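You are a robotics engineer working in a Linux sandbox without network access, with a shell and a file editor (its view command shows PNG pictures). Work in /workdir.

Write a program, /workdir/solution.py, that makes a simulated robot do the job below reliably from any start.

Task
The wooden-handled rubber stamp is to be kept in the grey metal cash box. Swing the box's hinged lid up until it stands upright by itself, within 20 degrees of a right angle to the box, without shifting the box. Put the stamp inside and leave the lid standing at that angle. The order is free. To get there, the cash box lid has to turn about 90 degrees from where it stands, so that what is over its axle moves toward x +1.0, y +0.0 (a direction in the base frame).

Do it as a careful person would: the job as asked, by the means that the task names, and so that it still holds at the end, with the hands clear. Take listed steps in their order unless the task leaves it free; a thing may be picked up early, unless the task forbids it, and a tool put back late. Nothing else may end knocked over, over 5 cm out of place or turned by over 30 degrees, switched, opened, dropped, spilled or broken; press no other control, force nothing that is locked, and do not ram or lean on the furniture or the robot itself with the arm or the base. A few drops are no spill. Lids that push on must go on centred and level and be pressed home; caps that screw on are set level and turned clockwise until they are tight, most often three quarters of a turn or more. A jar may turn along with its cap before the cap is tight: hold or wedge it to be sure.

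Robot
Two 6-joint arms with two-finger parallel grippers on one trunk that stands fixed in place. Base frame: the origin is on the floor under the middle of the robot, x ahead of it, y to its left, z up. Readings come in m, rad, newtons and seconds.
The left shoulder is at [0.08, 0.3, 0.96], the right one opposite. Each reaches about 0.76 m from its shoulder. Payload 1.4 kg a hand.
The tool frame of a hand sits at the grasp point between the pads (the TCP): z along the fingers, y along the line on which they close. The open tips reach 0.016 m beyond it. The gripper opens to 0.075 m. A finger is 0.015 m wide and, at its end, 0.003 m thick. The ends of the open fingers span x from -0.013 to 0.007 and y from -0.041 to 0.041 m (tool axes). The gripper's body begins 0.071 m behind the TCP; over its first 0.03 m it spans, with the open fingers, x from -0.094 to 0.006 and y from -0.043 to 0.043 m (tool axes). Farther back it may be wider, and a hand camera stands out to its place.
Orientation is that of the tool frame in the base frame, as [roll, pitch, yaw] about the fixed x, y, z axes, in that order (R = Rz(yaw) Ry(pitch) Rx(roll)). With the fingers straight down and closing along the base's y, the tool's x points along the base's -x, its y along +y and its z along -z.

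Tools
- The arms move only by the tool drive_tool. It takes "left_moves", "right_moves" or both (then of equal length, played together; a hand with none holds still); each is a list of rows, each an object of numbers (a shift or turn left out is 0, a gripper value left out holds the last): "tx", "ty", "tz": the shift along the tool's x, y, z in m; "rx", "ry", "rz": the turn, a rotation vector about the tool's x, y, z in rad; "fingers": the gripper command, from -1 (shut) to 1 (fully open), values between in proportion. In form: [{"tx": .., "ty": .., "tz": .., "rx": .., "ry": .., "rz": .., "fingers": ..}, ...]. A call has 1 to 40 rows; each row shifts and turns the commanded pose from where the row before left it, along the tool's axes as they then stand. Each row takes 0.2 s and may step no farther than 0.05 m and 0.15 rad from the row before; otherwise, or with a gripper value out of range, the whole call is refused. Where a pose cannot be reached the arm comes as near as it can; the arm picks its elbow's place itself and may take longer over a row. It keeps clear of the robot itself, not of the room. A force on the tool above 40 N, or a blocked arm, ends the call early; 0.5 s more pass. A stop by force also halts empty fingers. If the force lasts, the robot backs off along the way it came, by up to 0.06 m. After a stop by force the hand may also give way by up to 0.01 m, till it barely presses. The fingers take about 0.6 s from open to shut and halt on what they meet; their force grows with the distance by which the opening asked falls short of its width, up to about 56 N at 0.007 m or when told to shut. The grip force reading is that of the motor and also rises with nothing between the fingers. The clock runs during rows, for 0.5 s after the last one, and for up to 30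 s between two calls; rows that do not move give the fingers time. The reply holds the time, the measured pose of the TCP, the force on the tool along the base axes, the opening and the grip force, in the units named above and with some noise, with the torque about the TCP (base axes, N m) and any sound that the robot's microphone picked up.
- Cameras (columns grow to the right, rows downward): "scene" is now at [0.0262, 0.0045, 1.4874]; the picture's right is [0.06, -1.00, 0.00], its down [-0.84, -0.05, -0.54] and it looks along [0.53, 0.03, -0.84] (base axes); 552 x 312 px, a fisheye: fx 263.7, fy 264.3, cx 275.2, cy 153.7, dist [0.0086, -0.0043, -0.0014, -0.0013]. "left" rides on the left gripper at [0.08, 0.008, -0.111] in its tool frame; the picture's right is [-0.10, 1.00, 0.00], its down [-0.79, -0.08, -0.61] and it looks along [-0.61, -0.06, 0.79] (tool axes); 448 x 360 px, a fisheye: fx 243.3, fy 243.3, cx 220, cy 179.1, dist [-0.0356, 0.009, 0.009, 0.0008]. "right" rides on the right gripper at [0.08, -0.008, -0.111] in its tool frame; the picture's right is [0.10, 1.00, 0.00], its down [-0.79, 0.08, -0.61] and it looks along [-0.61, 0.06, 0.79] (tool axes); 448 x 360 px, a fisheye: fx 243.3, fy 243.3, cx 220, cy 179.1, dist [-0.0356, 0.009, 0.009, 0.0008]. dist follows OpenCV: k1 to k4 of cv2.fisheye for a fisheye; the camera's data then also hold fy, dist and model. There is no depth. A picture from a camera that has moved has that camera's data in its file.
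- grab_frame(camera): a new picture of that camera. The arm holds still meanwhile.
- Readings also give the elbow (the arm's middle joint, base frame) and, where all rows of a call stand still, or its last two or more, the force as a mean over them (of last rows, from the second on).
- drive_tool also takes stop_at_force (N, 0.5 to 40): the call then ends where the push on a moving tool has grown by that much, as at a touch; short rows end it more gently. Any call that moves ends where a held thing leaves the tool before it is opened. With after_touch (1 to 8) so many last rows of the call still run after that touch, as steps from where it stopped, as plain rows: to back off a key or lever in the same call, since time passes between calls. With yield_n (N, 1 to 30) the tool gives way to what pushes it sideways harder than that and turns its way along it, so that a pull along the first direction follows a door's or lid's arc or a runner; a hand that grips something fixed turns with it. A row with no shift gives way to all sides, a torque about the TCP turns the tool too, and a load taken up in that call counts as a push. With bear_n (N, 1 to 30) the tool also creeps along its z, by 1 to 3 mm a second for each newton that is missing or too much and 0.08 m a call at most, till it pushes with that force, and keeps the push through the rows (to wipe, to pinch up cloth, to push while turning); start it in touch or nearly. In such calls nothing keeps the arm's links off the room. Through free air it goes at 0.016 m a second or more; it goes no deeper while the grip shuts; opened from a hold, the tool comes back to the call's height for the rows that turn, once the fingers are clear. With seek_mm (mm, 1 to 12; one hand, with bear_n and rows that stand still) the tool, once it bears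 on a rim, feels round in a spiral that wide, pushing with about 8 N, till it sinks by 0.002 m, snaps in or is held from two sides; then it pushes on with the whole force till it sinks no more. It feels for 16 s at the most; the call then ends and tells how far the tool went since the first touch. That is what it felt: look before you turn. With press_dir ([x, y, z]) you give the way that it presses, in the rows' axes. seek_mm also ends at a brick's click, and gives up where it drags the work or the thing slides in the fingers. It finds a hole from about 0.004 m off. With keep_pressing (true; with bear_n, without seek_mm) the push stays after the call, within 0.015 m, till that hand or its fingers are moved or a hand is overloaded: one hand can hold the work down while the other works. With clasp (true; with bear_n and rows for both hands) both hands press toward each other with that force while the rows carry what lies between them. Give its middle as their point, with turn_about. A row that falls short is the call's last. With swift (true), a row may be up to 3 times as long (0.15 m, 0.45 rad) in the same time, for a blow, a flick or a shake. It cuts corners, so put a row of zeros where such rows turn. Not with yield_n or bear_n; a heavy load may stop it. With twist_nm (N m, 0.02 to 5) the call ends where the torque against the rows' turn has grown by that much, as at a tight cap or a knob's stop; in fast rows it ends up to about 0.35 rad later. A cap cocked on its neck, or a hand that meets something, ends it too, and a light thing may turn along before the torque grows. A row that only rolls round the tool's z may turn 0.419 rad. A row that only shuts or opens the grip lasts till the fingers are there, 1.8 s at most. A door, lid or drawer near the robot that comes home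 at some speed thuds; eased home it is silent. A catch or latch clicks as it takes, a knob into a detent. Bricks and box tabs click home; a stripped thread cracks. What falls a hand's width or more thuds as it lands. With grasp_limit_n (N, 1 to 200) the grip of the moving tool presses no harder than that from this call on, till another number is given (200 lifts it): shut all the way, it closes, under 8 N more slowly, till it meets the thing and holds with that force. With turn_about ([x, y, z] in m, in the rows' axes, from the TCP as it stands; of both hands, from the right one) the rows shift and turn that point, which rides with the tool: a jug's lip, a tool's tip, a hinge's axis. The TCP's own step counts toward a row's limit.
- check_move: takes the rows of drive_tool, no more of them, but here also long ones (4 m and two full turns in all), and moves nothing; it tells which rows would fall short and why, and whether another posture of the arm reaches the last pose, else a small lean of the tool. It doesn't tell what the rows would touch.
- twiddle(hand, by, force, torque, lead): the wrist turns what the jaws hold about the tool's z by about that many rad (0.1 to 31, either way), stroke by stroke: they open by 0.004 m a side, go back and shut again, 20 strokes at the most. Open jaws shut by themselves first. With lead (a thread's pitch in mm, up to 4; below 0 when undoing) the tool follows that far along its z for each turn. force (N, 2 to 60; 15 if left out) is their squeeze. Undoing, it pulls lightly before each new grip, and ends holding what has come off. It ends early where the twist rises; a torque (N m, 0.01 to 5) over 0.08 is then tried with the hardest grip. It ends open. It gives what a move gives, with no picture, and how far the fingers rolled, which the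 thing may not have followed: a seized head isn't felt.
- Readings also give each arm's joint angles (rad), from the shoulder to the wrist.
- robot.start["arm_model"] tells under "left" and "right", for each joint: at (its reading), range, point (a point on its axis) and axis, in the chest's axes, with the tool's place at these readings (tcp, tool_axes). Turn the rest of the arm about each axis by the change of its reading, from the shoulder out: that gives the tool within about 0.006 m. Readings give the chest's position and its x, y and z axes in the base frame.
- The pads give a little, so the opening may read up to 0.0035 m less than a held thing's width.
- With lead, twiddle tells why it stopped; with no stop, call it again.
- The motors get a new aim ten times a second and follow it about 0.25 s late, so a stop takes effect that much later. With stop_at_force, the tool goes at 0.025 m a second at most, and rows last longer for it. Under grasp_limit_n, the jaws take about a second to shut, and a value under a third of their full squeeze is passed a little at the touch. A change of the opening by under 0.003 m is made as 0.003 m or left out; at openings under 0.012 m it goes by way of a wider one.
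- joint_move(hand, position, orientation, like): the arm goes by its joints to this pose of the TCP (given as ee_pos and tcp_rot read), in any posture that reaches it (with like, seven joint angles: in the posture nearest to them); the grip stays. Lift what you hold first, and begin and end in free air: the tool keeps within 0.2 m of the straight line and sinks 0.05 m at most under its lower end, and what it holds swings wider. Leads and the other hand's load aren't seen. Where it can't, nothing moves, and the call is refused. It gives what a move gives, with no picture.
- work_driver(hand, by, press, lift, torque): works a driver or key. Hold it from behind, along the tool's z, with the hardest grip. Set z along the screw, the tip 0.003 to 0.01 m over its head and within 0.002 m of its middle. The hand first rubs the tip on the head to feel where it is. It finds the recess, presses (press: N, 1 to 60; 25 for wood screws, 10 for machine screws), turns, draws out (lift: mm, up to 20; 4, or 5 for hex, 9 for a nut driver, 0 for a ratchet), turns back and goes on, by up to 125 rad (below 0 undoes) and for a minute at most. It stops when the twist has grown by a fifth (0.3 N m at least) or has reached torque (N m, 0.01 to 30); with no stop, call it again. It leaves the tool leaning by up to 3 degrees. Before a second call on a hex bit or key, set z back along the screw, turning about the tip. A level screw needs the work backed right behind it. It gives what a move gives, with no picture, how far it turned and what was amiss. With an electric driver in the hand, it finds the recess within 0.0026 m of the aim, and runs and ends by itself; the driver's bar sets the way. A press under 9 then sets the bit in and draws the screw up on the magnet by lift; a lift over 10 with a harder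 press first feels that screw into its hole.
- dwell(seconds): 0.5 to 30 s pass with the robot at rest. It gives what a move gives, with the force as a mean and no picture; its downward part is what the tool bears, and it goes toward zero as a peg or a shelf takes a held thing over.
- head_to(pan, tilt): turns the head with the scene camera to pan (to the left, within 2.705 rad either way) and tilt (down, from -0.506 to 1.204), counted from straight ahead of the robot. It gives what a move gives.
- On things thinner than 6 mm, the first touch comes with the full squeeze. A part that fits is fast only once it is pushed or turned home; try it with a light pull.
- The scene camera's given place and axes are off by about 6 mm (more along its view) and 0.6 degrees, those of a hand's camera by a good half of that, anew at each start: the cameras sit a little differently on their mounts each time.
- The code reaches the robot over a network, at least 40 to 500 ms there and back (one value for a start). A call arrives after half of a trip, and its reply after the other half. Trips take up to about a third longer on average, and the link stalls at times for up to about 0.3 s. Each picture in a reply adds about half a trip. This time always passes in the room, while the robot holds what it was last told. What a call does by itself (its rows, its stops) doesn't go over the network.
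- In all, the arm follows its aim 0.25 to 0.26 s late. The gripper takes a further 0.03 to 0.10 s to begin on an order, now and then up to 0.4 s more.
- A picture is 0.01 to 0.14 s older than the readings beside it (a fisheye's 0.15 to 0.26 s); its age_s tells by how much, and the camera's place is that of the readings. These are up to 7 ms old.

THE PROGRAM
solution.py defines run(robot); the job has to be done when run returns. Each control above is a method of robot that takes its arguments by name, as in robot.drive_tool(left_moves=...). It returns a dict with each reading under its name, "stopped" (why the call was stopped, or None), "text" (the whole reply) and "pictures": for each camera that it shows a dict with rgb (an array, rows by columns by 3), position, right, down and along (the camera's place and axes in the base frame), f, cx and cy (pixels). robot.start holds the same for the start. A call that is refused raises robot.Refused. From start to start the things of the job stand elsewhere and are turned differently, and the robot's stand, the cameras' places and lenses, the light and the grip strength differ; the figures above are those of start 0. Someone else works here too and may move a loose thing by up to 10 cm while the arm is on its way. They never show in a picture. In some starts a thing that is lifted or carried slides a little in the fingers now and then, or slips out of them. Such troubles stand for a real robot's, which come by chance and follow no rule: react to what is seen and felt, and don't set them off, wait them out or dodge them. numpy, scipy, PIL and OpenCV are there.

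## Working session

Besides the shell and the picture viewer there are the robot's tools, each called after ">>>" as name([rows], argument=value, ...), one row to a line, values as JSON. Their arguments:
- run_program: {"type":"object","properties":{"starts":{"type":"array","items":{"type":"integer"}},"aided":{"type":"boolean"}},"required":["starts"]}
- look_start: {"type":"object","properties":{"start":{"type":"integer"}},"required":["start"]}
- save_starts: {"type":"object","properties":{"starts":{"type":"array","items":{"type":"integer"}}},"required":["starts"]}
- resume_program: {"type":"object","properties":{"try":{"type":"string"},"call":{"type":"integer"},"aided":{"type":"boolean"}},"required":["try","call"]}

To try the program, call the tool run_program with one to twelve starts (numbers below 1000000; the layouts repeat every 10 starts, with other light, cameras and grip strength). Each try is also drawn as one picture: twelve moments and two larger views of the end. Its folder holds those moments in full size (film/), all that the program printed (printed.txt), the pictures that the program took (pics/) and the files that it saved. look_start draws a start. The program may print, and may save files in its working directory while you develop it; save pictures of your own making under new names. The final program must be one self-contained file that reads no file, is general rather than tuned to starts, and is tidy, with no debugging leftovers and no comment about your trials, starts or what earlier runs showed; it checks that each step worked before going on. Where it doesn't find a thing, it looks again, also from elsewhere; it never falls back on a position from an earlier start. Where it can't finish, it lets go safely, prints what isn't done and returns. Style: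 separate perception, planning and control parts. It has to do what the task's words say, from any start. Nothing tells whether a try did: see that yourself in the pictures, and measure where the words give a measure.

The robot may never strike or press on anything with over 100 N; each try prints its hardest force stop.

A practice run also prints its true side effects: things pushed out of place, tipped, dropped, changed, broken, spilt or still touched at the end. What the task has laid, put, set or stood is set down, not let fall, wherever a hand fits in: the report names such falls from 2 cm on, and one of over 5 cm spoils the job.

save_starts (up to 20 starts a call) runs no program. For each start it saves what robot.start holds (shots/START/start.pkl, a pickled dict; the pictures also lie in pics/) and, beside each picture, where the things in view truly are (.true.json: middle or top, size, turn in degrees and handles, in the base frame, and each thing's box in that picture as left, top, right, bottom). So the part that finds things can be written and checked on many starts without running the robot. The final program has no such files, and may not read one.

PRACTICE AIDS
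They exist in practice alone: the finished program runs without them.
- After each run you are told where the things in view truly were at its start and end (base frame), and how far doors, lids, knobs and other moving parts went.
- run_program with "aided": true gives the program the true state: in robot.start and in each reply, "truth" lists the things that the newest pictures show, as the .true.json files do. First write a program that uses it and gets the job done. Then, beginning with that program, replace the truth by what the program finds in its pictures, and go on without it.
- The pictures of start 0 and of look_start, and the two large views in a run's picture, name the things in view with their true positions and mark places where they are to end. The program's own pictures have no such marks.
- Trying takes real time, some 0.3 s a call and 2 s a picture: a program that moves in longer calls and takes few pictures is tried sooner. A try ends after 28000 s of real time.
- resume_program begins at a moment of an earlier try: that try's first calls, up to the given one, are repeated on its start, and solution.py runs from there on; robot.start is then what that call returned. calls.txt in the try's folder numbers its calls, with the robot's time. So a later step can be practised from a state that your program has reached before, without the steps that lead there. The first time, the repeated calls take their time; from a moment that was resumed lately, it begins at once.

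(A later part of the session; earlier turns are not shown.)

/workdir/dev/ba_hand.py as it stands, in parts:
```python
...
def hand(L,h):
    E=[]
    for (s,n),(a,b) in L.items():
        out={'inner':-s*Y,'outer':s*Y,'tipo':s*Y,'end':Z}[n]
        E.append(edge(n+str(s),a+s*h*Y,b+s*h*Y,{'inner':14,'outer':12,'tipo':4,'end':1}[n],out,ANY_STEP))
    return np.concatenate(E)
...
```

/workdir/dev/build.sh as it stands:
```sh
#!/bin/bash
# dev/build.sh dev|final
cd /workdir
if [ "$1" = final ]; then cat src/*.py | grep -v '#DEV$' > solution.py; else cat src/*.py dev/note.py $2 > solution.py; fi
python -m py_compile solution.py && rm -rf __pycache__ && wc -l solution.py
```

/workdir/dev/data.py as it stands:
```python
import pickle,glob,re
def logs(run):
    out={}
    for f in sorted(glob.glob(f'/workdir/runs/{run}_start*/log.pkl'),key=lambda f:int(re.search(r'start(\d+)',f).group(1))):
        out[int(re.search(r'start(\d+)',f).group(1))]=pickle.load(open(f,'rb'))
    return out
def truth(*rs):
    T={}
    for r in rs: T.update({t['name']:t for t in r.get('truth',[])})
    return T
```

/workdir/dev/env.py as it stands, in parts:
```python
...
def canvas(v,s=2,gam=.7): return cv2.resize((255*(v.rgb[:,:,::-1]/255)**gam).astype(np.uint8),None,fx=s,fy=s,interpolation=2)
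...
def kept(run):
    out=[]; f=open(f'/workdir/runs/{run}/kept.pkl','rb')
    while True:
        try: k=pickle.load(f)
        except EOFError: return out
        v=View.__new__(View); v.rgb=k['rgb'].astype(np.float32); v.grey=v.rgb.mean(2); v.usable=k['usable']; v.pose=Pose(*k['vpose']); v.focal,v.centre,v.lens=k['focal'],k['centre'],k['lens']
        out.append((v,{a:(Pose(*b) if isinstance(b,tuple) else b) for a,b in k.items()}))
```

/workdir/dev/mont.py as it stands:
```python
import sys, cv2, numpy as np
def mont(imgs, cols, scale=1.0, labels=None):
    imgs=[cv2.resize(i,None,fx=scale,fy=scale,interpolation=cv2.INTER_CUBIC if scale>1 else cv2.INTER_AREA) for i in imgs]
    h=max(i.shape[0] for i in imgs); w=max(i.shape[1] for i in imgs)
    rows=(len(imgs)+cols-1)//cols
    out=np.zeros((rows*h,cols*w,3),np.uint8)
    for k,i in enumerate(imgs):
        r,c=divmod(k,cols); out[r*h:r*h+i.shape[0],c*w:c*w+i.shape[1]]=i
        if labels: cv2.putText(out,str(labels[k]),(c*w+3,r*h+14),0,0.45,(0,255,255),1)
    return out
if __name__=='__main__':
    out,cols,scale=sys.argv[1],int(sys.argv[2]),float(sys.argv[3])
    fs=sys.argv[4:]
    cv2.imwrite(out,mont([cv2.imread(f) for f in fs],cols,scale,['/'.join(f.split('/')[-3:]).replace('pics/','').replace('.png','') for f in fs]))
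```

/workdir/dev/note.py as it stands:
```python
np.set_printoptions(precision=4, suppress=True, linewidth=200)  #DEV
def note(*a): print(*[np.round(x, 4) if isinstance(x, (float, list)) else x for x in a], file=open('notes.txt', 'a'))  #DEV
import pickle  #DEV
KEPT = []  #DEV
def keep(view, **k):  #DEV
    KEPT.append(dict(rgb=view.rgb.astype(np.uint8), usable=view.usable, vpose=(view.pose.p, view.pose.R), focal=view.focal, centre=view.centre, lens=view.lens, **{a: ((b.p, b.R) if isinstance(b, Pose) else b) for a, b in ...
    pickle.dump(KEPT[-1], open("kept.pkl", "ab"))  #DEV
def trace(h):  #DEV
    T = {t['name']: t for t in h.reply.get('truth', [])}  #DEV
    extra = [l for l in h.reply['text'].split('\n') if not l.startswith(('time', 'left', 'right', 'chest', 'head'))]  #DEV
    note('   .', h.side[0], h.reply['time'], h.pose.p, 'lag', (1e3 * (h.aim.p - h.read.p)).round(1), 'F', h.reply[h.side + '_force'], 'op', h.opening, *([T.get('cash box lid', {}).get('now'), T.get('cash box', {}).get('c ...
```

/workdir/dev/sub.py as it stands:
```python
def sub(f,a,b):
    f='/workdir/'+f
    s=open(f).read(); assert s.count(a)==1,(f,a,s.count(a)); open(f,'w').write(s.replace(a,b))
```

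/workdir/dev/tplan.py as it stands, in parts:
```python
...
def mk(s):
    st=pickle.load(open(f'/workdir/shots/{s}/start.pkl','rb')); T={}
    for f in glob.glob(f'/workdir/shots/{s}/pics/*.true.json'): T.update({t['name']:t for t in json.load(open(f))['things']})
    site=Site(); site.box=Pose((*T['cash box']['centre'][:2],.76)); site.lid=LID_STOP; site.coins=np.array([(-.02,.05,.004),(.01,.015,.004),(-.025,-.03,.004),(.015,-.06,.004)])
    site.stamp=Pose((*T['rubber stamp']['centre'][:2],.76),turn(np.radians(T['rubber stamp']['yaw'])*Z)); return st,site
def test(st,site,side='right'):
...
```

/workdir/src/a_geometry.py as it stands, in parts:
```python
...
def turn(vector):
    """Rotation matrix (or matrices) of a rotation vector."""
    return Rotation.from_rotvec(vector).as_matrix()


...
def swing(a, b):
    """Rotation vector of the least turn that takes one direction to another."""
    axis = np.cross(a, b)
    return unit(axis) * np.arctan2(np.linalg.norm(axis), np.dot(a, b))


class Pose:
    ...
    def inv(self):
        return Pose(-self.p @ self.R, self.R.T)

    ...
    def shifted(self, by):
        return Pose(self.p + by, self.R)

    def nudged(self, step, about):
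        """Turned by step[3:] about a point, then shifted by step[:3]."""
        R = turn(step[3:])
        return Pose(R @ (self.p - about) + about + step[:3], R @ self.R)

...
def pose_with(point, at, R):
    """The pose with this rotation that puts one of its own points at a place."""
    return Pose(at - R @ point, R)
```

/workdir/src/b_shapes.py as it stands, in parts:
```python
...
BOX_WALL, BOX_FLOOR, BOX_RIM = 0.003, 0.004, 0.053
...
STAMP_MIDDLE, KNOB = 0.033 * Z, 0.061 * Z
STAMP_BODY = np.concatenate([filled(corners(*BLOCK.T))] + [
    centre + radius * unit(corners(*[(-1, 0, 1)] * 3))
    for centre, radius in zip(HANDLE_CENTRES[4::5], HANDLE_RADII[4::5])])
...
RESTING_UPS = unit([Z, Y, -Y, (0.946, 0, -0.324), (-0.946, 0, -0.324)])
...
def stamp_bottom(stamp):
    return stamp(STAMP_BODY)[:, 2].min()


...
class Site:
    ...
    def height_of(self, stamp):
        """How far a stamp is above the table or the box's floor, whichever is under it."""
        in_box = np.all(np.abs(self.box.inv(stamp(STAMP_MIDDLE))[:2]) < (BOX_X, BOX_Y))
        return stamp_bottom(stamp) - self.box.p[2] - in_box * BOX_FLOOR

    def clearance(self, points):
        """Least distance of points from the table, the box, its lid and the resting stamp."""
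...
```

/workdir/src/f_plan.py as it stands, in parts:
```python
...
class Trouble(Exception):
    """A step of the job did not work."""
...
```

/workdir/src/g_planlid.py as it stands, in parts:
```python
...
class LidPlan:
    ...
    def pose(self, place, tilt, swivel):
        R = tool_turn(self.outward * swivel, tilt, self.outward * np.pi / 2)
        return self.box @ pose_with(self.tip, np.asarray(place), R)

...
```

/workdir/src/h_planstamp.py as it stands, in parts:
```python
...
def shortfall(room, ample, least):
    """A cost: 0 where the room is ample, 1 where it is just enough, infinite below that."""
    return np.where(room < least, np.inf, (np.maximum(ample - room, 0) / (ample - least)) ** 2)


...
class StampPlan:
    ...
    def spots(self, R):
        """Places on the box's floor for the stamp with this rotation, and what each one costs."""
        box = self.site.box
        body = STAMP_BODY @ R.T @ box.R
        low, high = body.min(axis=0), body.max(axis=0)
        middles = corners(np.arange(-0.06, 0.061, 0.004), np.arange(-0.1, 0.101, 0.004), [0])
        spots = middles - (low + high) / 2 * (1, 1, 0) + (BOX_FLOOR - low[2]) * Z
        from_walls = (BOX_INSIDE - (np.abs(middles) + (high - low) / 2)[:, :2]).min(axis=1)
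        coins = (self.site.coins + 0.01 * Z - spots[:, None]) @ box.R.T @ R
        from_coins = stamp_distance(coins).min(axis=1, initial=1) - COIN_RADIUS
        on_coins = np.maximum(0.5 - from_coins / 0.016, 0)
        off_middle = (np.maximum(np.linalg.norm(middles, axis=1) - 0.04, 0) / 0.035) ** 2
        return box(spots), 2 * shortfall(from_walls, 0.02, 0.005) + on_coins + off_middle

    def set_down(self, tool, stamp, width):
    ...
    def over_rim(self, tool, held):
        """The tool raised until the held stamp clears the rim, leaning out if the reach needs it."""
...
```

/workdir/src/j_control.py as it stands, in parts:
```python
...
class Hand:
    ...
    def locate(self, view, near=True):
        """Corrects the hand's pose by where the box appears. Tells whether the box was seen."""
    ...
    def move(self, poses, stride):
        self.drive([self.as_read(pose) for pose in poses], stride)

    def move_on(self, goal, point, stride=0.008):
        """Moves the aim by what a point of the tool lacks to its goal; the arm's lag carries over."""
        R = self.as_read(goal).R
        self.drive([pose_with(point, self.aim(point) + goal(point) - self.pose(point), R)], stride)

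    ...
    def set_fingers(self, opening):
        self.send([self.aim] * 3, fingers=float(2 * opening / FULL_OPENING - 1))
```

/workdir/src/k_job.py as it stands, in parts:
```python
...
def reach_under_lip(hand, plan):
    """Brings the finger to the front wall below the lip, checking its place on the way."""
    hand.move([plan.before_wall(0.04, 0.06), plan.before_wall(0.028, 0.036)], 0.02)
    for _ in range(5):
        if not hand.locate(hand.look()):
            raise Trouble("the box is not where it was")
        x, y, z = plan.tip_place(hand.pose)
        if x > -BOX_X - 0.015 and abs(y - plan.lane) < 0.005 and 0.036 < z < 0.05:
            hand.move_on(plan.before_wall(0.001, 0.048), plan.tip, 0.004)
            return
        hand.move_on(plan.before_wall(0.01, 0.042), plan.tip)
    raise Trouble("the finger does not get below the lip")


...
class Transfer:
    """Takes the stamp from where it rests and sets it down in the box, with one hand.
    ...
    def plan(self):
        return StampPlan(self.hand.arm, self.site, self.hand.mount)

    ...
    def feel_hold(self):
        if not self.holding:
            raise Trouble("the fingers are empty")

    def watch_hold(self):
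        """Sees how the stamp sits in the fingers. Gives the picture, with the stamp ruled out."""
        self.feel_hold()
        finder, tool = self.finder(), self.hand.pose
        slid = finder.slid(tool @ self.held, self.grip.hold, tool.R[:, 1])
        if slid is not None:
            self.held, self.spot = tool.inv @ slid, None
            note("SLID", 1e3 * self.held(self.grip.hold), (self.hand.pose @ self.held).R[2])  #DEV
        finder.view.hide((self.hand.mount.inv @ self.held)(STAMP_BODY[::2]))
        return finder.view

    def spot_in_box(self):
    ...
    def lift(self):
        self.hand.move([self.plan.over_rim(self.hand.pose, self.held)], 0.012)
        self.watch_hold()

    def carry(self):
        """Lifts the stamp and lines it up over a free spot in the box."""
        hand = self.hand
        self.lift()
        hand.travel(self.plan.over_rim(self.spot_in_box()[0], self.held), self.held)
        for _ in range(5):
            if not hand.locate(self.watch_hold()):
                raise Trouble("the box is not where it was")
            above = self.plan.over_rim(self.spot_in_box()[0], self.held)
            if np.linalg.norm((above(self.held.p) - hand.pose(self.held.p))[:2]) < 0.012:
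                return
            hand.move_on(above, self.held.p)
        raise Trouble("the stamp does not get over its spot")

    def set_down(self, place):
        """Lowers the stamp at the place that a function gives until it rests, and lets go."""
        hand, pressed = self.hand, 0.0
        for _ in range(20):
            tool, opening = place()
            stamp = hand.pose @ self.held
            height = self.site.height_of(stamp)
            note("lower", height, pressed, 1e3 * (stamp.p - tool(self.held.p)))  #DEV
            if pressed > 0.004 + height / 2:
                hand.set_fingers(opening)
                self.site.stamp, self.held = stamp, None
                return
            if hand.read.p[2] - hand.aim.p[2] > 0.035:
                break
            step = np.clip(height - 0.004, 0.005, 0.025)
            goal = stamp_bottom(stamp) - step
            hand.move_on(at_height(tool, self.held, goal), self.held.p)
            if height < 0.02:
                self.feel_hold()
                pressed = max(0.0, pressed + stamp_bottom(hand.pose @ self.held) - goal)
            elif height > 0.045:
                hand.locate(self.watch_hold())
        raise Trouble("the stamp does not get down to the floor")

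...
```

```bash
cd /workdir && cat > dev/tail.sh <<'EOF'
grep -A300 "${2:-^miss 0 }" runs/$1/notes.txt | sed 's/105.0 \[[^]]*\] -90.0//; s/F \[[^]]*\]//' | cut -c1-150 | head -${3:-40}
EOF
for s in 26 29; do echo == $s; bash dev/tail.sh 011_start$s '^miss 0 ' 32; done; for s in 20 28; do grep -B3 -A3 SLID runs/011_start$s/notes.txt | cut -c1-170; done;  grep -B1 -A1 '^box parts' runs/011_start22/notes.txt | tail -12 | cut -c1-100
```

```text
== 26
miss 0 [-0.2031  1.5193  0.0942]
   . r 100.5 [ 0.7063 -0.1957  0.8202] lag [-0.3 -0.5 -6. ]  op 0.0293  [ 0.71  -0.197  0.799] -79.0 0
slid? 0.834 0.876 [ 1.3352  0.4417 -0.9508] [-0.1957  0.9217 -0.4517]
   . r 103.4 [ 0.7013 -0.1963  0.8745] lag [ 5.   0.6 20.4]  op 0.0296  [ 0.705 -0.198  0.849] -78.0 1
slid? 0.7016 0.8787 [ 2.2642  0.6855 -3.8796] [-0.0441  0.2438  2.9423]
SLID [-0.4937  0.4064  4.2848] [ 0.0077 -0.0706  0.9975]
spot 1.9157 [ 0.028 -0.024  0.004] 0.067
route (0.025, 0) (0.02, 0.12) 32
   . r 114.3 [ 0.5463 -0.002   0.9131] lag [ 0.7  2.8 -1.6]  op 0.0296  [ 0.554 -0.004  0.888] -4.0 5
   . r 116.2 [0.574  0.019  0.9001] lag [ 0.1  2.6 -2.2]  op 0.0296  [0.581 0.017 0.875] -4.0 5
slid? 0.7787 0.7988 [ 0.2851  4.0673 -1.875 ] [-4.8694  0.1622 -1.6094]
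fit supports [0.8472 0.8472]
box parts [1.]
locate [-7.4217 -3.5822  5.8261] [ 0.938  -2.2669 -1.7887]
lower 0.068 0.0 [ 3.8839 -7.1936 69.0563]
   . r 120.9 [0.5749 0.02   0.8698] lag [-0.6  4.  -2.3]  op 0.0296  [0.579 0.021 0.849] -5.0 5
slid? 0.7908 0.8161 [-0.443   3.7232 -1.8127] [-4.1261 -1.6317 -6.2604]
fit supports [0.6081 0.589 ]
box parts [0.6977]
fit supports [0.679  0.6471 0.6812 0.6479]
box parts [0.6944]
lower 0.0428 0.0 [ 0.758  -2.0319 42.9435]
   . r 132.2 [0.576  0.0221 0.8487] lag [-2.5  3.9 -6.3]  op 0.0296  [0.581 0.023 0.828] -4.0 5
lower 0.0216 0.0 [ 2.353   0.3966 21.8655]
   . r 133.6 [0.5737 0.0224 0.8313] lag [-2.6  3.2 -6.8]  op 0.0296  [0.578 0.024 0.81 ] -4.0 5
lower 0.0043 0.0 [0.0103 0.8366 4.4735]
   . r 134.6 [0.5733 0.0222 0.8268] lag [-2.2  2.6 -7.5]  op 0.0296  [0.578 0.024 0.806] -4.0 5
lower -0.0003 0.0005 [-0.3205  0.6194 -0.0268]
   . r 135.5 [0.5748 0.0232 0.8251] lag [ -3.3   0.9 -11. ]  op 0.0296  [0.58  0.025 0.805] -4.0 5
lower -0.0022 0.0036 [ 1.5293  1.8579 -1.7069]
   . r 136.9 [0.5749 0.0232 0.8251] lag [ -3.4   0.9 -11. ]  op 0.0667  [0.58  0.027 0.803] -4.0 0
   . r 139.0 [0.571  0.0077 0.881 ] lag [ 1.2 -1.1  9.9]  op 0.0667  [0.58  0.027 0.803] -4.0 0
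== 29
miss 0 [3.8881 1.7778 0.5035]
   . r 115.0 [ 0.6808 -0.0895  0.8279] lag [-2.4  2.  -5.9]  op 0.029  [ 0.679 -0.085  0.799] -78.0 0
slid? 0.8511 0.8704 [ 1.9956  0.7983 -0.5263] [0.5547 0.6047 3.2282]
   . r 118.1 [ 0.6773 -0.0913  0.8832] lag [ 3.5  1.8 20.1]  op 0.029  [ 0.675 -0.087  0.853] -78.0 3
slid? 0.7886 0.8046 [ 1.5367  0.3412 -0.4889] [0.941  2.1026 2.7939]
spot 1.6553 [ 0.028 -0.032  0.004] 0.067
route (0.04, 0.04) (0, 0.05) 20
   . r 126.9 [0.5811 0.0654 0.9031] lag [-1.   1.8 -0.8]  op 0.029  [0.584 0.067 0.873] -34.0 3
slid? 0.8383 0.8501 [ 0.5308  2.6342 -0.8006] [-1.2913  0.1078  0.4832]
fit supports [0.8182 0.8523]
box parts [1.]
locate [  6.3282 -10.2228 -10.5746] [0.5836 3.7305 4.139 ]
lower 0.0658 0.0 [ 4.4199 -0.8493 67.0404]
   . r 131.7 [0.5767 0.0653 0.8579] lag [ 2.3  3.8 13.2]  op 0.029  [0.573 0.065 0.832] -34.0 2
slid? 0.8385 0.8603 [ 0.313   2.6241 -0.7288] [-0.9271 -0.1175  0.5283]
fit supports [0.8095 0.8095]
box parts [0.9623]
locate [  6.133  -10.2598 -11.5199] [0.7435 3.8868 4.3328]
lower 0.0245 0.0 [-5.9445 -2.7599 25.7123]
   . r 137.0 [0.5814 0.0674 0.8471] lag [3.2 4.2 1.4]  op 0.029  [0.578 0.068 0.823] -34.0 2
lower 0.0152 0.0 [ 0.0919 -0.3481 15.772 ]
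   . r 138.2 [0.5845 0.0698 0.8437] lag [ 0.   2.1 -7. ]  op 0.029  [0.582 0.07  0.819] -34.0 2
lower 0.0122 0.0082 [ 4.2238  2.6456 12.349 ]
   . r 139.4 [0.5814 0.068  0.8346] lag [-1.1  1.3 -6.2]  op 0.029  [0.579 0.068 0.81 ] -34.0 2
lower 0.0031 0.0073 [1.0055 0.744  3.2508]
   . r 141.0 [0.5811 0.0675 0.8335] lag [-0.8  1.8 -5.1]  op 0.067  [0.579 0.075 0.803] -39.0 0
   . r 143.2 [0.5721 0.0538 0.8861] lag [ 2.1 -1.7 13.2]  op 0.067  [0.579 0.075 0.803] -39.0 0
route (0, 0) (0, 0) 23
   . r 148.8 [ 0.307  -0.3169  0.9832] lag [-6.8 -3.   1.3]  op 0.067  [0.579 0.075 0.803] -39.0 0
fit supports [0.8214]
fit supports [0.2991]
fit supports [0.3884]
slid? 0.8783 0.8903 [ 2.7668  2.0911 -1.5611] [-0.5122 -0.9983 -1.4078]
   . r 117.0 [ 0.6922 -0.127   0.8846] lag [ 4.5  1.2 18.9] F [-1.3  0.8 -4.3] op 0.0296 105.0 [0.601 0.1   0.786] -90.0 [ 0.692 -0.131  0.85 ] -29.0 5
slid? 0.7698 0.8877 [ 2.5159  1.5023 -5.5047] [ 2.259  -9.7963  0.2005]
SLID [0.2969 0.7865 5.9712] [0.1029 0.044  0.9937]
spot 1.9672 [-0.0195 -0.004   0.0056] 0.067
route (0.025, 0) (0, 0.05) 19
   . r 125.6 [0.5734 0.0973 0.9117] lag [ 1.2  0.9 -1.6] F [-12.8 -10.4  -2. ] op 0.0296 105.0 [0.601 0.1   0.786] -90.0 [0.572 0.096 0.875] -19.0 1
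miss 0 [-0.4805 -0.7311 -1.4429]
   . r 117.9 [ 0.6057 -0.1513  0.8265] lag [ 2.1 -1.  -4.7] F [-3.3 -1.1  0.5] op 0.0293 105.0 [0.55  0.05  0.786] -90.0 [ 0.601 -0.147  0.799] 138.0 0
slid? 0.8574 0.9674 [-0.8109  0.0031 -3.5363] [ 0.4304 -1.2075 -1.1854]
SLID [0.3998 0.2153 0.7527] [-0.0053 -0.0015  1.    ]
   . r 121.2 [ 0.6006 -0.1522  0.8865] lag [ 5.1  0.9 16.2] F [-1.3 -0.8 -2.9] op 0.0293 105.0 [0.55  0.05  0.786] -90.0 [ 0.595 -0.149  0.858] 138.0 2
slid? 0.9778 0.9802 [-0.4058 -0.2798 -0.0665] [ 0.2783 -0.1981 -0.4826]
spot 1.0642 [ 0.028 -0.028  0.004] 0.067
box parts [1.]
locate [3.3864 3.8241 6.5607] [ 2.4398 -1.9565  2.9397]
--
fit supports [0.8403 0.8403]
box parts [0.9487]
locate [0.8249 9.0679 7.5089] [ 1.1447 -2.5669  3.7369]
--
fit supports [0.7143 0.7143]
box parts [0.878]
fit supports [0.5701 0.7143 0.7143 0.7143]
box parts [0.878]
lower 0.0444 0.0 [ 1.1624 -0.0558 44.7298]
```

```bash
cd /workdir && cat > /tmp/v.py <<'EOF'
exec(open('/workdir/dev/env.py').read())
ims=[]
for a in sys.argv[3:]:
  run,sl=a.split(':')
  K=[k for k in kept(run) if k[1]['side']==sys.argv[1]]
  for v,d in K[slice(*eval(sl))]:
    ims.append(np.rot90(canvas(v,1),{'left':1,'right':2,'scene':0}[sys.argv[1]]))
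cols=int(sys.argv[2])
while len(ims)%cols: ims.append(np.zeros_like(ims[0]))
cv2.imwrite('/workdir/view/a.png',np.vstack([np.hstack(ims[i:i+cols]) for i in range(0,len(ims),cols)]))
EOF
cp /tmp/v.py dev/v.py; python dev/v.py right 4 011_start26:-4,99 011_start29:-4,99
```

```text
(no output)
```

View /workdir/view/a.png

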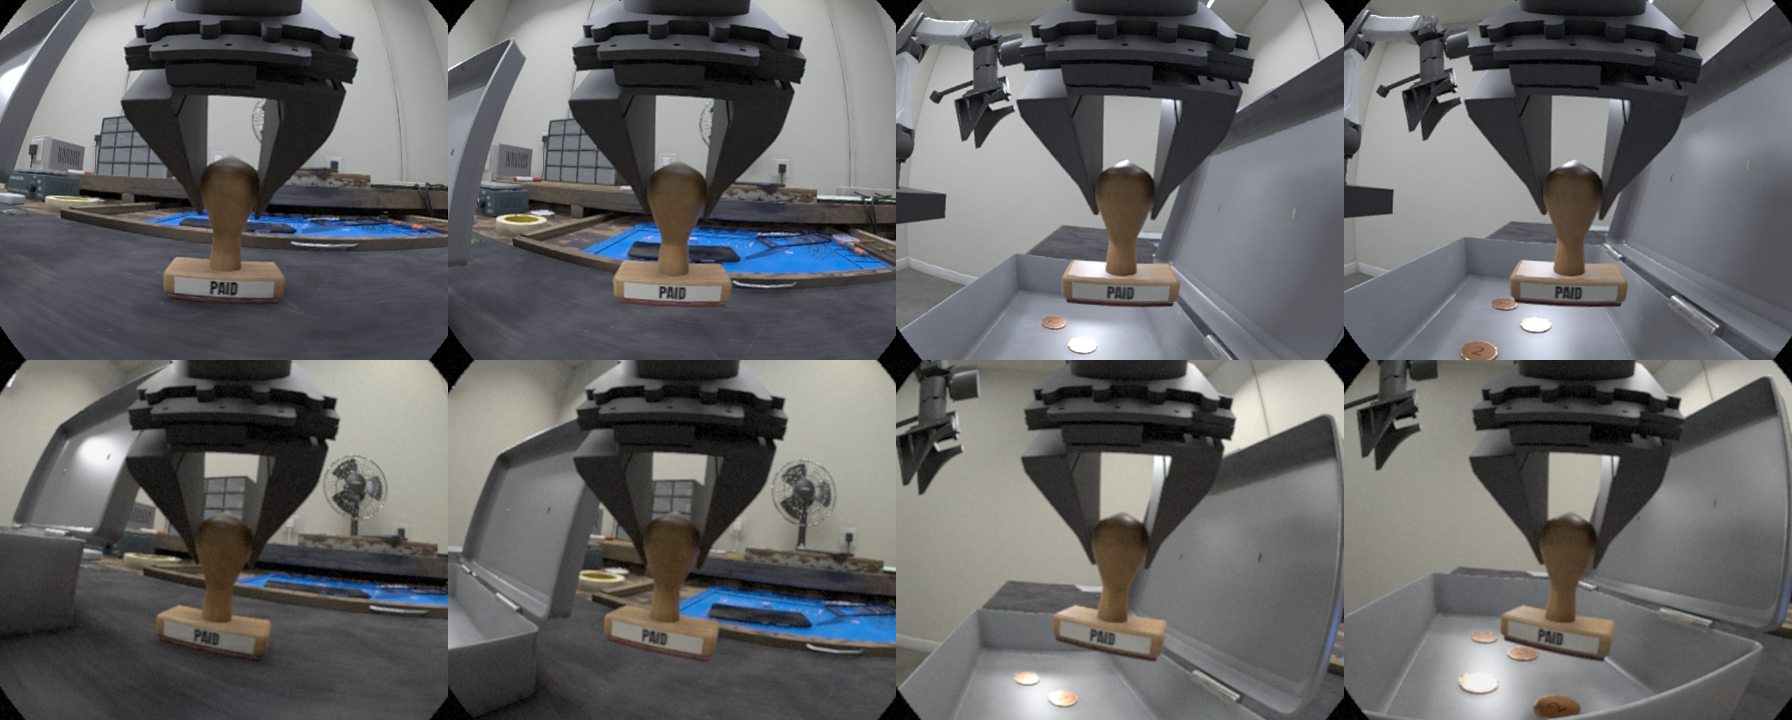

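```bash
cd /workdir && python - <<'EOF'
exec(open('/workdir/dev/sub.py').read())
f='src/k_job.py'
sub(f,'''            if pressed > 0.004 + height / 2:''','''            if pressed > 0.005 + height:''')
sub(f,'''            if height < 0.02:
                self.feel_hold()
                pressed = max(0.0, pressed + stamp_bottom(hand.pose @ self.held) - goal)
            elif height > 0.045:
                hand.locate(self.watch_hold())
''','''            self.feel_hold()
            short = stamp_bottom(hand.pose @ self.held) - goal
            pressed = pressed + short if height < 0.02 and short > 0.001 else 0.0
            if height > BOX_RIM:
                self.watch_hold()
''')
sub(f,'''        for _ in range(5):
            if not hand.locate(self.watch_hold()):
                raise Trouble("the box is not where it was")
            above = self.plan.over_rim(self.spot_in_box()[0], self.held)
''','''        if not hand.locate(self.watch_hold()):
            hand.move_on(hand.pose.shifted(-0.04 * hand.pose.R[:, 2]), self.held.p)
            if not hand.locate(self.watch_hold()):
                raise Trouble("the box is not where it was")
        for _ in range(5):
            above = self.plan.over_rim(self.spot_in_box()[0], self.held)
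''')
f='src/h_planstamp.py'
sub(f,'''        return box(spots), 2 * shortfall(from_walls, 0.02, 0.005) + on_coins + off_middle
''','''        near_lid = np.maximum(middles[:, 0] + 0.01, 0) / 0.03
        near_wall = 2 * shortfall(from_walls, 0.02, 0.005)
        return box(spots), near_wall + near_lid + on_coins + off_middle
''')
EOF
python dev/tplan.py
cat > dev/hook_drop.py <<'EOF'
_carry = Transfer.carry
_done = []
def carry(self):
    if _done: return _carry(self)
    _done.append(1)
    rnd = np.random.default_rng(int(abs(self.hand.read.p[0]) * 1e4))
    self.lift()
    h = self.hand
    h.move([h.pose.nudged(np.r_[rnd.uniform(-.06, 0), rnd.uniform(0, .04), 0.01, rnd.uniform(-.5, .5), rnd.uniform(-.1, .3), 0], h.pose.p)], 0.02)
    h.set_fingers(0.07); h.set_fingers(0.0)
    self.feel_hold()
Transfer.carry = carry
EOF
dev/build.sh dev dev/hook_drop.py
```

```text
0 c 1.88 (1.86) hold [ 0.  0. 61.] tilt 50 head -1 dep 0.0 op 0.067/0.067 spot [-16.  -4.] yaw -19 turn 9 top 0.076 room 41 coin -1 look [1 1 1 1 1 1] 5.9s
1 c 2.31 (2.28) hold [ 0.  0. 61.] tilt 55 head 4 dep 0.0 op 0.067/0.067 spot [-24.  -4.] yaw -10 turn 15 top 0.077 room 35 coin -3 look [1 1 1 0 1 1] 7.1s
2 c 2.00 (1.99) hold [ 0.  0. 61.] tilt 35 head 1 dep 0.0 op 0.067/0.067 spot [ -8. -48.] yaw -139 turn 37 top 0.077 room 46 coin -3 look [1 1 1 1 1 1] 8.7s
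3 c 2.07 (2.03) hold [ 0.  0. 61.] tilt 55 head -5 dep 0.0 op 0.067/0.067 spot [ -8. -48.] yaw 41 turn 22 top 0.076 room 25 coin -3 look [1 1 1 0 1 1] 5.1s
4 c 2.06 (2.04) hold [ 0.  0. 61.] tilt 50 head 3 dep 0.0 op 0.067/0.067 spot [-28.  16.] yaw 130 turn 25 top 0.076 room 26 coin 0 look [1 1 1 1 1 1] 6.3s
5 c 1.71 (1.67) hold [ 0.  0. 61.] tilt 55 head -3 dep 0.0 op 0.067/0.067 spot [-40.  12.] yaw 103 turn 17 top 0.075 room 38 coin 0 look [1 1 1 0 1 1] 5.5s
6 c 2.18 (2.17) hold [ 0.  0. 61.] tilt 50 head 2 dep 0.0 op 0.067/0.067 spot [-36.  16.] yaw -65 turn 14 top 0.076 room 49 coin 2 look [1 1 1 1 1 1] 5.4s
7 c 2.09 (2.08) hold [ 0.  0. 61.] tilt 45 head 2 dep 0.0 op 0.067/0.067 spot [-28.  -4.] yaw -159 turn 24 top 0.100 room 31 coin -2 look [1 1 1 1 1 1] 6.3s
8 c 1.52 (1.52) hold [ 0.  0. 61.] tilt 35 head -4 dep 0.0 op 0.067/0.067 spot [-12.  -4.] yaw 146 turn 8 top 0.075 room 54 coin 1 look [1 1 1 1 1 1] 8.3s
9 c 1.98 (1.89) hold [ 0.  0. 61.] tilt 55 head 17 dep 0.0 op 0.067/0.067 spot [-36.  12.] yaw -70 turn 8 top 0.076 room 25 coin 0 look [1 1 1 1 1 1] 5.7s
1614 solution.py
```

```bash
cd /workdir && cat > /tmp/t2.py <<'EOF'
__name__='x'
exec(open('/workdir/dev/tplan.py').read())
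rnd=np.random.default_rng(int(sys.argv[2]))
mode=sys.argv[1]
for k in range(int(sys.argv[3])):
    s=k%10; st,site=mk(s); old=site.stamp
    while True:
        if mode=='moved': d=rnd.uniform(.04,.1)*turn(rnd.uniform(0,7)*Z)@X; up=Z; mid=old.p+d
        if mode=='lying': up=RESTING_UPS[rnd.choice([1,2,1,2,3,4])]; mid=old.p+rnd.uniform(0,.6)*(site.box.p-old.p)+rnd.normal(0,.03,3)*(1,1,0)
        if mode=='inbox': up=RESTING_UPS[rnd.choice([0,1,2,1,2,3,4])]; mid=site.box.p+rnd.uniform(-1,1,3)*(.06,.1,0)
        stamp=pose_with(STAMP_MIDDLE,mid,turn(rnd.uniform(0,7)*Z)@turn(swing(up,Z))); stamp=stamp.shifted(-site.height_of(stamp)*Z)
        site.stamp=None; pts=stamp(STAMP_BODY); pts[:,2]=np.maximum(pts[:,2],.78)
        if site.clearance(pts)>0.003:
            site.stamp=stamp
            if site.stamp_stored==(mode=='inbox'): break
    r=test(st,site); side='R'
    if r is None: r=test(st,site,'left'); side='L'
    print(s,(site.box.inv(mid)[:2]*1e3).round(),'up',up.round(1),'handle',round(np.degrees(np.arctan2(stamp.R[1,2],stamp.R[0,2]))),side,str(r).split(' room')[0].replace('  ',' '))
EOF
(python /tmp/t2.py moved 0 30 > /tmp/m.txt &  python /tmp/t2.py lying 0 30 > /tmp/l.txt; wait); sed 's/up .* handle [-0-9]*//; s/hold . 0. 0. 61.. //' /tmp/m.txt | cut -c1-100; cat /tmp/l.txt | sed 's/ spot.*//'
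```

```text
0 [  71. -155.]  R c 3.05 (1.49) tilt 60 head 37 dep 0.01 op 0.057/0.067 spot [-20. -4.] yaw -16 tur
1 [  84. -336.]  R c 2.44 (2.41) tilt 55 head 2 dep 0.0 op 0.067/0.067 spot [ -8. -48.] yaw 48 turn 
2 [  78. -336.]  R c 2.39 (2.39) tilt 40 head -4 dep 0.0 op 0.067/0.067 spot [ -8. -48.] yaw -121 tu
3 [ 192. -287.]  L None
4 [ 146. -254.]  R c 2.67 (2.22) tilt 60 head -1 dep 0.0 op 0.067/0.067 spot [-28. 12.] yaw -43 turn
5 [ 113. -204.]  R c 2.42 (1.97) tilt 60 head -1 dep 0.0 op 0.067/0.067 spot [ -8. -48.] yaw -136 tu
6 [ 103. -235.]  R c 1.91 (1.91) tilt 40 head -6 dep 0.0 op 0.067/0.067 spot [ -8. -48.] yaw 48 turn
7 [  81. -307.]  R c 2.27 (2.25) tilt 50 head 5 dep 0.0 op 0.067/0.067 spot [-36. 12.] yaw -72 turn 
8 [ -18. -164.]  R c 1.81 (1.48) tilt 30 head 49 dep 0.0 op 0.067/0.067 spot [-28. -4.] yaw 18 turn 
9 [ 138. -283.]  R c 2.21 (2.21) tilt 45 head 4 dep 0.0 op 0.067/0.067 spot [-36. 12.] yaw -70 turn 
0 [  21. -196.]  R c 1.60 (1.60) tilt 45 head 4 dep 0.0 op 0.067/0.067 spot [ -8. -48.] yaw 47 turn 
1 [ -22. -356.]  R c 2.59 (2.58) tilt 50 head 0 dep 0.0 op 0.067/0.067 spot [-28. -56.] yaw 166 turn
2 [ 118. -269.]  R c 2.10 (2.10) tilt 40 head 3 dep 0.0 op 0.067/0.067 spot [ -8. -48.] yaw 42 turn 
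3 [  71. -282.]  R c 2.33 (2.31) tilt 50 head -0 dep 0.0 op 0.067/0.067 spot [-28. -56.] yaw 165 tur
4 [   3. -222.]  R c 1.71 (1.69) tilt 50 head 1 dep 0.0 op 0.067/0.067 spot [-20. -4.] yaw 163 turn 
5 [ 104. -212.]  R c 2.14 (2.10) tilt 55 head 1 dep 0.0 op 0.067/0.067 spot [-28. -56.] yaw -13 turn
6 [ 214. -254.]  R c 3.21 (2.34) tilt 60 head -2 dep 0.01 op 0.067/0.067 spot [ -8. -48.] yaw 51 tur
7 [ 112. -208.]  R c 1.96 (1.93) tilt 55 head 2 dep 0.0 op 0.067/0.067 spot [-28. -4.] yaw -171 turn
8 [ 100. -182.]  R c 1.55 (1.50) tilt 45 head 17 dep 0.0 op 0.067/0.067 spot [-12. -4.] yaw 142 turn
9 [ 115. -229.]  R c 1.95 (1.94) tilt 45 head 2 dep 0.0 op 0.067/0.067 spot [ -8. -48.] yaw 47 turn 
0 [ 156. -203.]  R c 4.66 (2.49) tilt 60 head 23 dep 0.01 op 0.067/0.067 spot [-12. -8.] yaw 173 tur
1 [  26. -374.]  R c 2.55 (2.51) tilt 55 head 1 dep 0.0 op 0.067/0.067 spot [ -8. -48.] yaw 47 turn 
2 [ -48. -273.]  R c 1.90 (1.90) tilt 40 head -2 dep 0.0 op 0.067/0.067 spot [-12. -4.] yaw -47 turn
3 [  52. -272.]  R c 2.25 (2.23) tilt 50 head 4 dep 0.0 op 0.067/0.067 spot [-28. -56.] yaw -10 turn
4 [  84. -334.]  R c 2.32 (2.30) tilt 50 head -3 dep 0.0 op 0.067/0.067 spot [-28. 12.] yaw -44 turn
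5 [ 148. -147.]  L None
6 [ 237. -195.]  R NOROUTE True
7 [ 124. -235.]  R c 2.10 (2.06) tilt 55 head 1 dep 0.0 op 0.067/0.067 spot [-28. -4.] yaw 20 turn 2
8 [ -36. -217.]  R c 1.62 (1.62) tilt 35 head -1 dep 0.0 op 0.067/0.067 spot [-12. -4.] yaw 136 turn
9 [ 216. -169.]  L None
0 [  99. -189.] up [-0.9  0.  -0.3] handle 6 R c 1.58 (1.04) hold [-18.  0. 10.] tilt 50 head -13 dep 0.0 op 0.067/0.067
1 [  60. -220.] up [-0. -1. -0.] handle 57 R c 9.09 (4.50) hold [-23.  0. 10.] tilt 50 head -55 dep 0.01 op 0.056/0.038
2 [  17. -166.] up [ 0.9  0.  -0.3] handle 166 R c 3.15 (1.01) hold [23. 0. 10.] tilt 35 head 46 dep 0.01 op 0.046/0.056
3 [  87. -181.] up [-0. -1. -0.] handle 105 R c 5.38 (3.35) hold [-23.  0. 10.] tilt 45 head -7 dep 0.01 op 0.056/0.046
4 [  62. -236.] up [-0. -1. -0.] handle -108 R c 5.44 (2.77) hold [ 0. 0. 61.] tilt 40 head 37 dep 0.01 op 0.067/0.049
5 [ 109. -184.] up [0. 1. 0.] handle 180 R c 8.83 (4.83) hold [ 0. 0. 61.] tilt 50 head -1 dep 0.01 op 0.067/0.049
6 [  89. -173.] up [-0.9  0.  -0.3] handle 12 R c 1.59 (0.92) hold [-18.  0. 10.] tilt 45 head -5 dep 0.0 op 0.057/0.067
7 [ 105. -136.] up [0. 1. 0.] handle 76 L None
8 [  77. -175.] up [-0.9  0.  -0.3] handle -167 R c 2.52 (1.48) hold [-18.  0. 10.] tilt 50 head -4 dep 0.0 op 0.057/0.067
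9 [ 125. -177.] up [-0.9  0.  -0.3] handle 27 R c 1.74 (1.13) hold [-18.  0. 10.] tilt 50 head 7 dep 0.0 op 0.067/0.067
0 [  37. -197.] up [0. 1. 0.] handle -40 R c 4.72 (2.81) hold [-23.  0. 10.] tilt 40 head 30 dep 0.01 op 0.056/0.056
1 [  49. -276.] up [-0. -1. -0.] handle -45 R c 7.08 (4.94) hold [23. 0. 10.] tilt 45 head 28 dep 0.01 op 0.056/0.038
2 [  77. -200.] up [0. 1. 0.] handle 58 R c 3.23 (1.80) hold [ 0. 0. 61.] tilt 40 head 31 dep 0.01 op 0.067/0.067
3 [ 118. -240.] up [0. 1. 0.] handle -86 R c 7.71 (4.36) hold [-23.  0. 10.] tilt 50 head -16 dep 0.01 op 0.056/0.056
4 [  77. -223.] up [-0.9  0.  -0.3] handle -78 R c 3.23 (1.60) hold [-23.  0. 10.] tilt 50 head -5 dep 0.0 op 0.046/0.056
5 [  15. -168.] up [-0. -1. -0.] handle -98 R c 7.02 (4.11) hold [ 0. 0. 61.] tilt 45 head 35 dep 0.01 op 0.067/0.057
6 [ 128. -183.] up [-0.9  0.  -0.3] handle 108 R c 4.26 (1.76) hold [-23.  0. 10.] tilt 55 head 4 dep 0.01 op 0.046/0.056
7 [  74. -204.] up [-0.9  0.  -0.3] handle 24 R c 1.57 (1.06) hold [-18.  0. 10.] tilt 40 head 7 dep 0.0 op 0.067/0.067
8 [  59. -167.] up [-0. -1. -0.] handle -1 R c 4.43 (1.36) hold [ 0. 0. 61.] tilt 45 head 4 dep 0.01 op 0.057/0.067
9 [ 125. -178.] up [ 0.9  0.  -0.3] handle -146 R c 3.38 (1.61) hold [18. 0. 10.] tilt 55 head 14 dep 0.01 op 0.057/0.067
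0 [ 102. -223.] up [-0.9  0.  -0.3] handle -118 R c 6.16 (3.25) hold [ 0. 0. 61.] tilt 45 head 25 dep 0.01 op 0.067/0.057
1 [  51. -227.] up [ 0.9  0.  -0.3] handle -174 R c 2.35 (1.62) hold [18. 0. 10.] tilt 55 head -14 dep 0.0 op 0.067/0.067
2 [ -30. -184.] up [-0. -1. -0.] handle -142 R c 3.17 (1.89) hold [ 0. 0. 61.] tilt 30 head 5 dep 0.01 op 0.067/0.067
3 [  94. -139.] up [-0.9  0.  -0.3] handle 37 L None
4 [  86. -195.] up [0. 1. 0.] handle -17 L None
5 [  -2. -174.] up [-0. -1. -0.] handle -28 R c 6.73 (4.52) hold [23. 0. 10.] tilt 45 head 35 dep 0.01 op 0.056/0.046
6 [ 209. -234.] up [0. 1. 0.] handle -45 L None
7 [ 105. -278.] up [-0.9  0.  -0.3] handle -78 R c 3.61 (1.97) hold [-23.  0. 10.] tilt 50 head 0 dep 0.0 op 0.046/0.056
8 [  19. -208.] up [-0. -1. -0.] handle -35 R c 3.95 (1.38) hold [ 0. 0. 61.] tilt 35 head -26 dep 0.01 op 0.067/0.067
9 [ 139. -149.] up [0. 1. 0.] handle -90 L None
```

>>> run_program(starts=[30,31,32,34,36,38], aided=true)

```text
start 30: the program ran to its end; ended at 229 s after 96 calls; force stops 0; side effects: none; picture: runs/012_start30/film.png
truly, at the start (base frame, m): cash box lid middle [0.598, 0.1, 0.836], turned to -0.0 degrees (shut 0.0, open 105.0); rubber stamp middle [0.695, -0.129, 0.799], turned -28.0 degrees; cash box middle [0.6, 0.1, 0.786], turned -90.0 degrees; job card middle [0.795, 0.45, 0.76], turned -90.0 degrees
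truly, at the end (base frame, m): cash box lid middle [0.73, 0.1, 0.894], turned to 105.0 degrees (shut 0.0, open 105.0); rubber stamp middle [0.605, 0.055, 0.78], turned -63.0 degrees; cash box middle [0.6, 0.1, 0.786], turned -90.0 degrees; coin middle [0.58, 0.15, 0.765], turned -90.0 degrees; coin middle [0.574, 0.069, 0.765], turned -10.0 degrees; coin middle [0.61, 0.115, 0.765], turned -50.0 degrees
truly, parts that move: cash box lid turns from 0 (shut) to 105 (open) degrees: -0 at the start, -0 to 105 on the way, 105 at the end; tweezers leg turns from 0 (shut) to 5 (open) degrees: -0 at the start, -0 to -0 on the way, -0 at the end; holder clamp knob turns from 0 (shut) to 5400 (open) degrees: 0 at the start, 0 to 0 on the way, 0 at the end
Setback: the fingers are empty.
Done: the stamp is in the box and the lid stands at 105 degrees.

start 31: the program ran to its end; ended at 226 s after 93 calls; force stops 0; side effects: none; picture: runs/012_start31/film.png
truly, at the start (base frame, m): cash box lid middle [0.598, 0.15, 0.836], turned to -0.0 degrees (shut 0.0, open 105.0); rubber stamp middle [0.65, -0.163, 0.799], turned -25.0 degrees; cash box middle [0.6, 0.15, 0.786], turned -90.0 degrees
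truly, at the end (base frame, m): cash box lid middle [0.73, 0.15, 0.894], turned to 105.0 degrees (shut 0.0, open 105.0); rubber stamp middle [0.575, 0.099, 0.786], turned -145.0 degrees; cash box middle [0.6, 0.15, 0.786], turned -90.0 degrees; coin middle [0.58, 0.2, 0.765], turned -90.0 degrees; coin middle [0.575, 0.12, 0.765], turned -10.0 degrees; coin middle [0.61, 0.165, 0.765], turned -50.0 degrees; coin middle [0.615, 0.09, 0.765], turned 30.0 degrees
truly, parts that move: cash box lid turns from 0 (shut) to 105 (open) degrees: -0 at the start, -0 to 105 on the way, 105 at the end; tweezers leg turns from 0 (shut) to 5 (open) degrees: -0 at the start, -0 to -0 on the way, -0 at the end; holder jaw slides from 0 (shut) to 45 (open) mm: 0 at the start, 0 to 0 on the way, 0 at the end
Setback: the fingers are empty.
Done: the stamp is in the box and the lid stands at 105 degrees.

start 32: the program ran to its end; ended at 764 s after 248 calls; force stops 0; side effects: none; picture: runs/012_start32/film.png
truly, at the start (base frame, m): cash box lid middle [0.498, 0.15, 0.836], turned to -0.0 degrees (shut 0.0, open 105.0); rubber stamp middle [0.549, -0.115, 0.799], turned -176.0 degrees; cash box middle [0.5, 0.15, 0.786], turned -90.0 degrees; phone main board middle [0.74, 0.26, 0.761], turned -78.0 degrees; job card middle [0.695, 0.5, 0.76], turned -90.0 degrees; screen cleaning sponge middle [0.8, 0.39, 0.77]
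truly, at the end (base frame, m): cash box lid middle [0.63, 0.15, 0.894], turned to 105.0 degrees (shut 0.0, open 105.0); rubber stamp middle [0.17, -0.118, 0.061], turned -86.0 degrees; cash box middle [0.5, 0.15, 0.786], turned -90.0 degrees; coin middle [0.48, 0.2, 0.765], turned -90.0 degrees; coin middle [0.51, 0.165, 0.765], turned -50.0 degrees; coin middle [0.475, 0.12, 0.765], turned -10.0 degrees; coin middle [0.515, 0.09, 0.765], turned 30.0 degrees
truly, parts that move: cash box lid turns from 0 (shut) to 105 (open) degrees: -0 at the start, -0 to 105 on the way, 105 at the end; tweezers leg turns from 0 (shut) to 5 (open) degrees: -0 at the start, -0 to -0 on the way, -0 at the end; holder clamp knob turns from 0 (shut) to 5400 (open) degrees: 0 at the start, 0 to 0 on the way, 0 at the end; heating plate knob turns from 0 (shut) to 120 (open) degrees: 0 at the start, 0 to 0 on the way, 0 at the end
Setback: the fingers are empty.
Setback: the stamp is not to be seen.
Setback: the stamp is not to be seen.
Setback: the stamp is not to be seen.
Setback: the stamp is not to be seen.
Setback: the stamp is not to be seen.
Setback: the stamp is not to be seen.
Not done: the stamp is not in the box.

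start 34: the program ran to its end; ended at 204 s after 92 calls; force stops 0; side effects: none; picture: runs/012_start34/film.png
truly, at the start (base frame, m): cash box lid middle [0.598, 0.1, 0.836], turned to -0.0 degrees (shut 0.0, open 105.0); rubber stamp middle [0.657, -0.175, 0.799], turned 105.0 degrees; cash box middle [0.6, 0.1, 0.786], turned -90.0 degrees; job card middle [0.795, 0.45, 0.76], turned -90.0 degrees
truly, at the end (base frame, m): cash box lid middle [0.731, 0.1, 0.894], turned to 105.0 degrees (shut 0.0, open 105.0); rubber stamp middle [0.599, 0.056, 0.78], turned -70.0 degrees; cash box middle [0.601, 0.1, 0.786], turned -90.0 degrees; coin middle [0.58, 0.15, 0.765], turned -90.0 degrees; coin middle [0.611, 0.115, 0.765], turned -50.0 degrees; coin middle [0.575, 0.069, 0.765], turned -10.0 degrees
truly, parts that move: cash box lid turns from 0 (shut) to 105 (open) degrees: -0 at the start, -0 to 105 on the way, 105 at the end; tweezers leg turns from 0 (shut) to 5 (open) degrees: -0 at the start, -0 to -0 on the way, -0 at the end; holder jaw slides from 0 (shut) to 45 (open) mm: 0 at the start, 0 to 0 on the way, 0 at the end
Setback: the fingers are empty.
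Done: the stamp is in the box and the lid stands at 105 degrees.

start 36: the program ran to its end; ended at 322 s after 118 calls; force stops 0; side effects: none; picture: runs/012_start36/film.png
truly, at the start (base frame, m): cash box lid middle [0.548, 0.05, 0.836], turned to -0.0 degrees (shut 0.0, open 105.0); rubber stamp middle [0.71, -0.196, 0.799], turned -79.0 degrees; cash box middle [0.55, 0.05, 0.786], turned -90.0 degrees; job card middle [0.745, 0.4, 0.76], turned -90.0 degrees; phone main board middle [0.79, 0.16, 0.761], turned -78.0 degrees
truly, at the end (base frame, m): cash box lid middle [0.68, 0.05, 0.894], turned to 105.0 degrees (shut 0.0, open 105.0); rubber stamp middle [0.715, -0.097, 0.776], turned 2.0 degrees; cash box middle [0.55, 0.05, 0.786], turned -90.0 degrees; coin middle [0.53, 0.1, 0.765], turned -90.0 degrees; coin middle [0.56, 0.065, 0.765], turned -50.0 degrees; coin middle [0.525, 0.02, 0.765], turned -10.0 degrees
truly, parts that move: cash box lid turns from 0 (shut) to 105 (open) degrees: -0 at the start, -0 to 105 on the way, 105 at the end; tweezers leg turns from 0 (shut) to 5 (open) degrees: -0 at the start, -0 to -0 on the way, -0 at the end; holder jaw slides from 0 (shut) to 45 (open) mm: 0 at the start, 0 to 0 on the way, 0 at the end; holder clamp knob turns from 0 (shut) to 5400 (open) degrees: 0 at the start, 0 to 0 on the way, 0 at the end
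Setback: the fingers are empty.
Setback: there is no clear way for the hand.
Setback: neither hand can take the stamp into the box.
Setback: neither hand can take the stamp into the box.
Setback: neither hand can take the stamp into the box.
Setback: neither hand can take the stamp into the box.
Setback: neither hand can take the stamp into the box.
Not done: the stamp is not in the box.

start 38: the program ran to its end; ended at 259 s after 92 calls; force stops 0; side effects: cash box was pushed out of place; picture: runs/012_start38/film.png
truly, at the start (base frame, m): cash box lid middle [0.548, 0.05, 0.836], turned to -0.0 degrees (shut 0.0, open 105.0); rubber stamp middle [0.601, -0.148, 0.799], turned 138.0 degrees; cash box middle [0.55, 0.05, 0.786], turned -90.0 degrees; job card middle [0.745, 0.4, 0.76], turned -90.0 degrees; phone main board middle [0.79, 0.16, 0.761], turned -78.0 degrees
truly, at the end (base frame, m): cash box lid middle [0.689, 0.097, 0.894], turned to 105.0 degrees (shut 0.0, open 105.0); rubber stamp middle [0.513, 0.061, 0.78], turned 125.0 degrees; cash box middle [0.562, 0.125, 0.786], turned -103.0 degrees; coin middle [0.554, 0.179, 0.765], turned -103.0 degrees; coin middle [0.531, 0.101, 0.765], turned -23.0 degrees; coin middle [0.576, 0.138, 0.765], turned -63.0 degrees; coin middle [0.564, 0.062, 0.765], turned 18.0 degrees
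truly, parts that move: cash box lid turns from 0 (shut) to 105 (open) degrees: -0 at the start, -0 to 105 on the way, 105 at the end; tweezers leg turns from 0 (shut) to 5 (open) degrees: -0 at the start, -0 to -0 on the way, -0 at the end
Setback: the fingers are empty.
Done: the stamp is in the box and the lid stands at 105 degrees.
```

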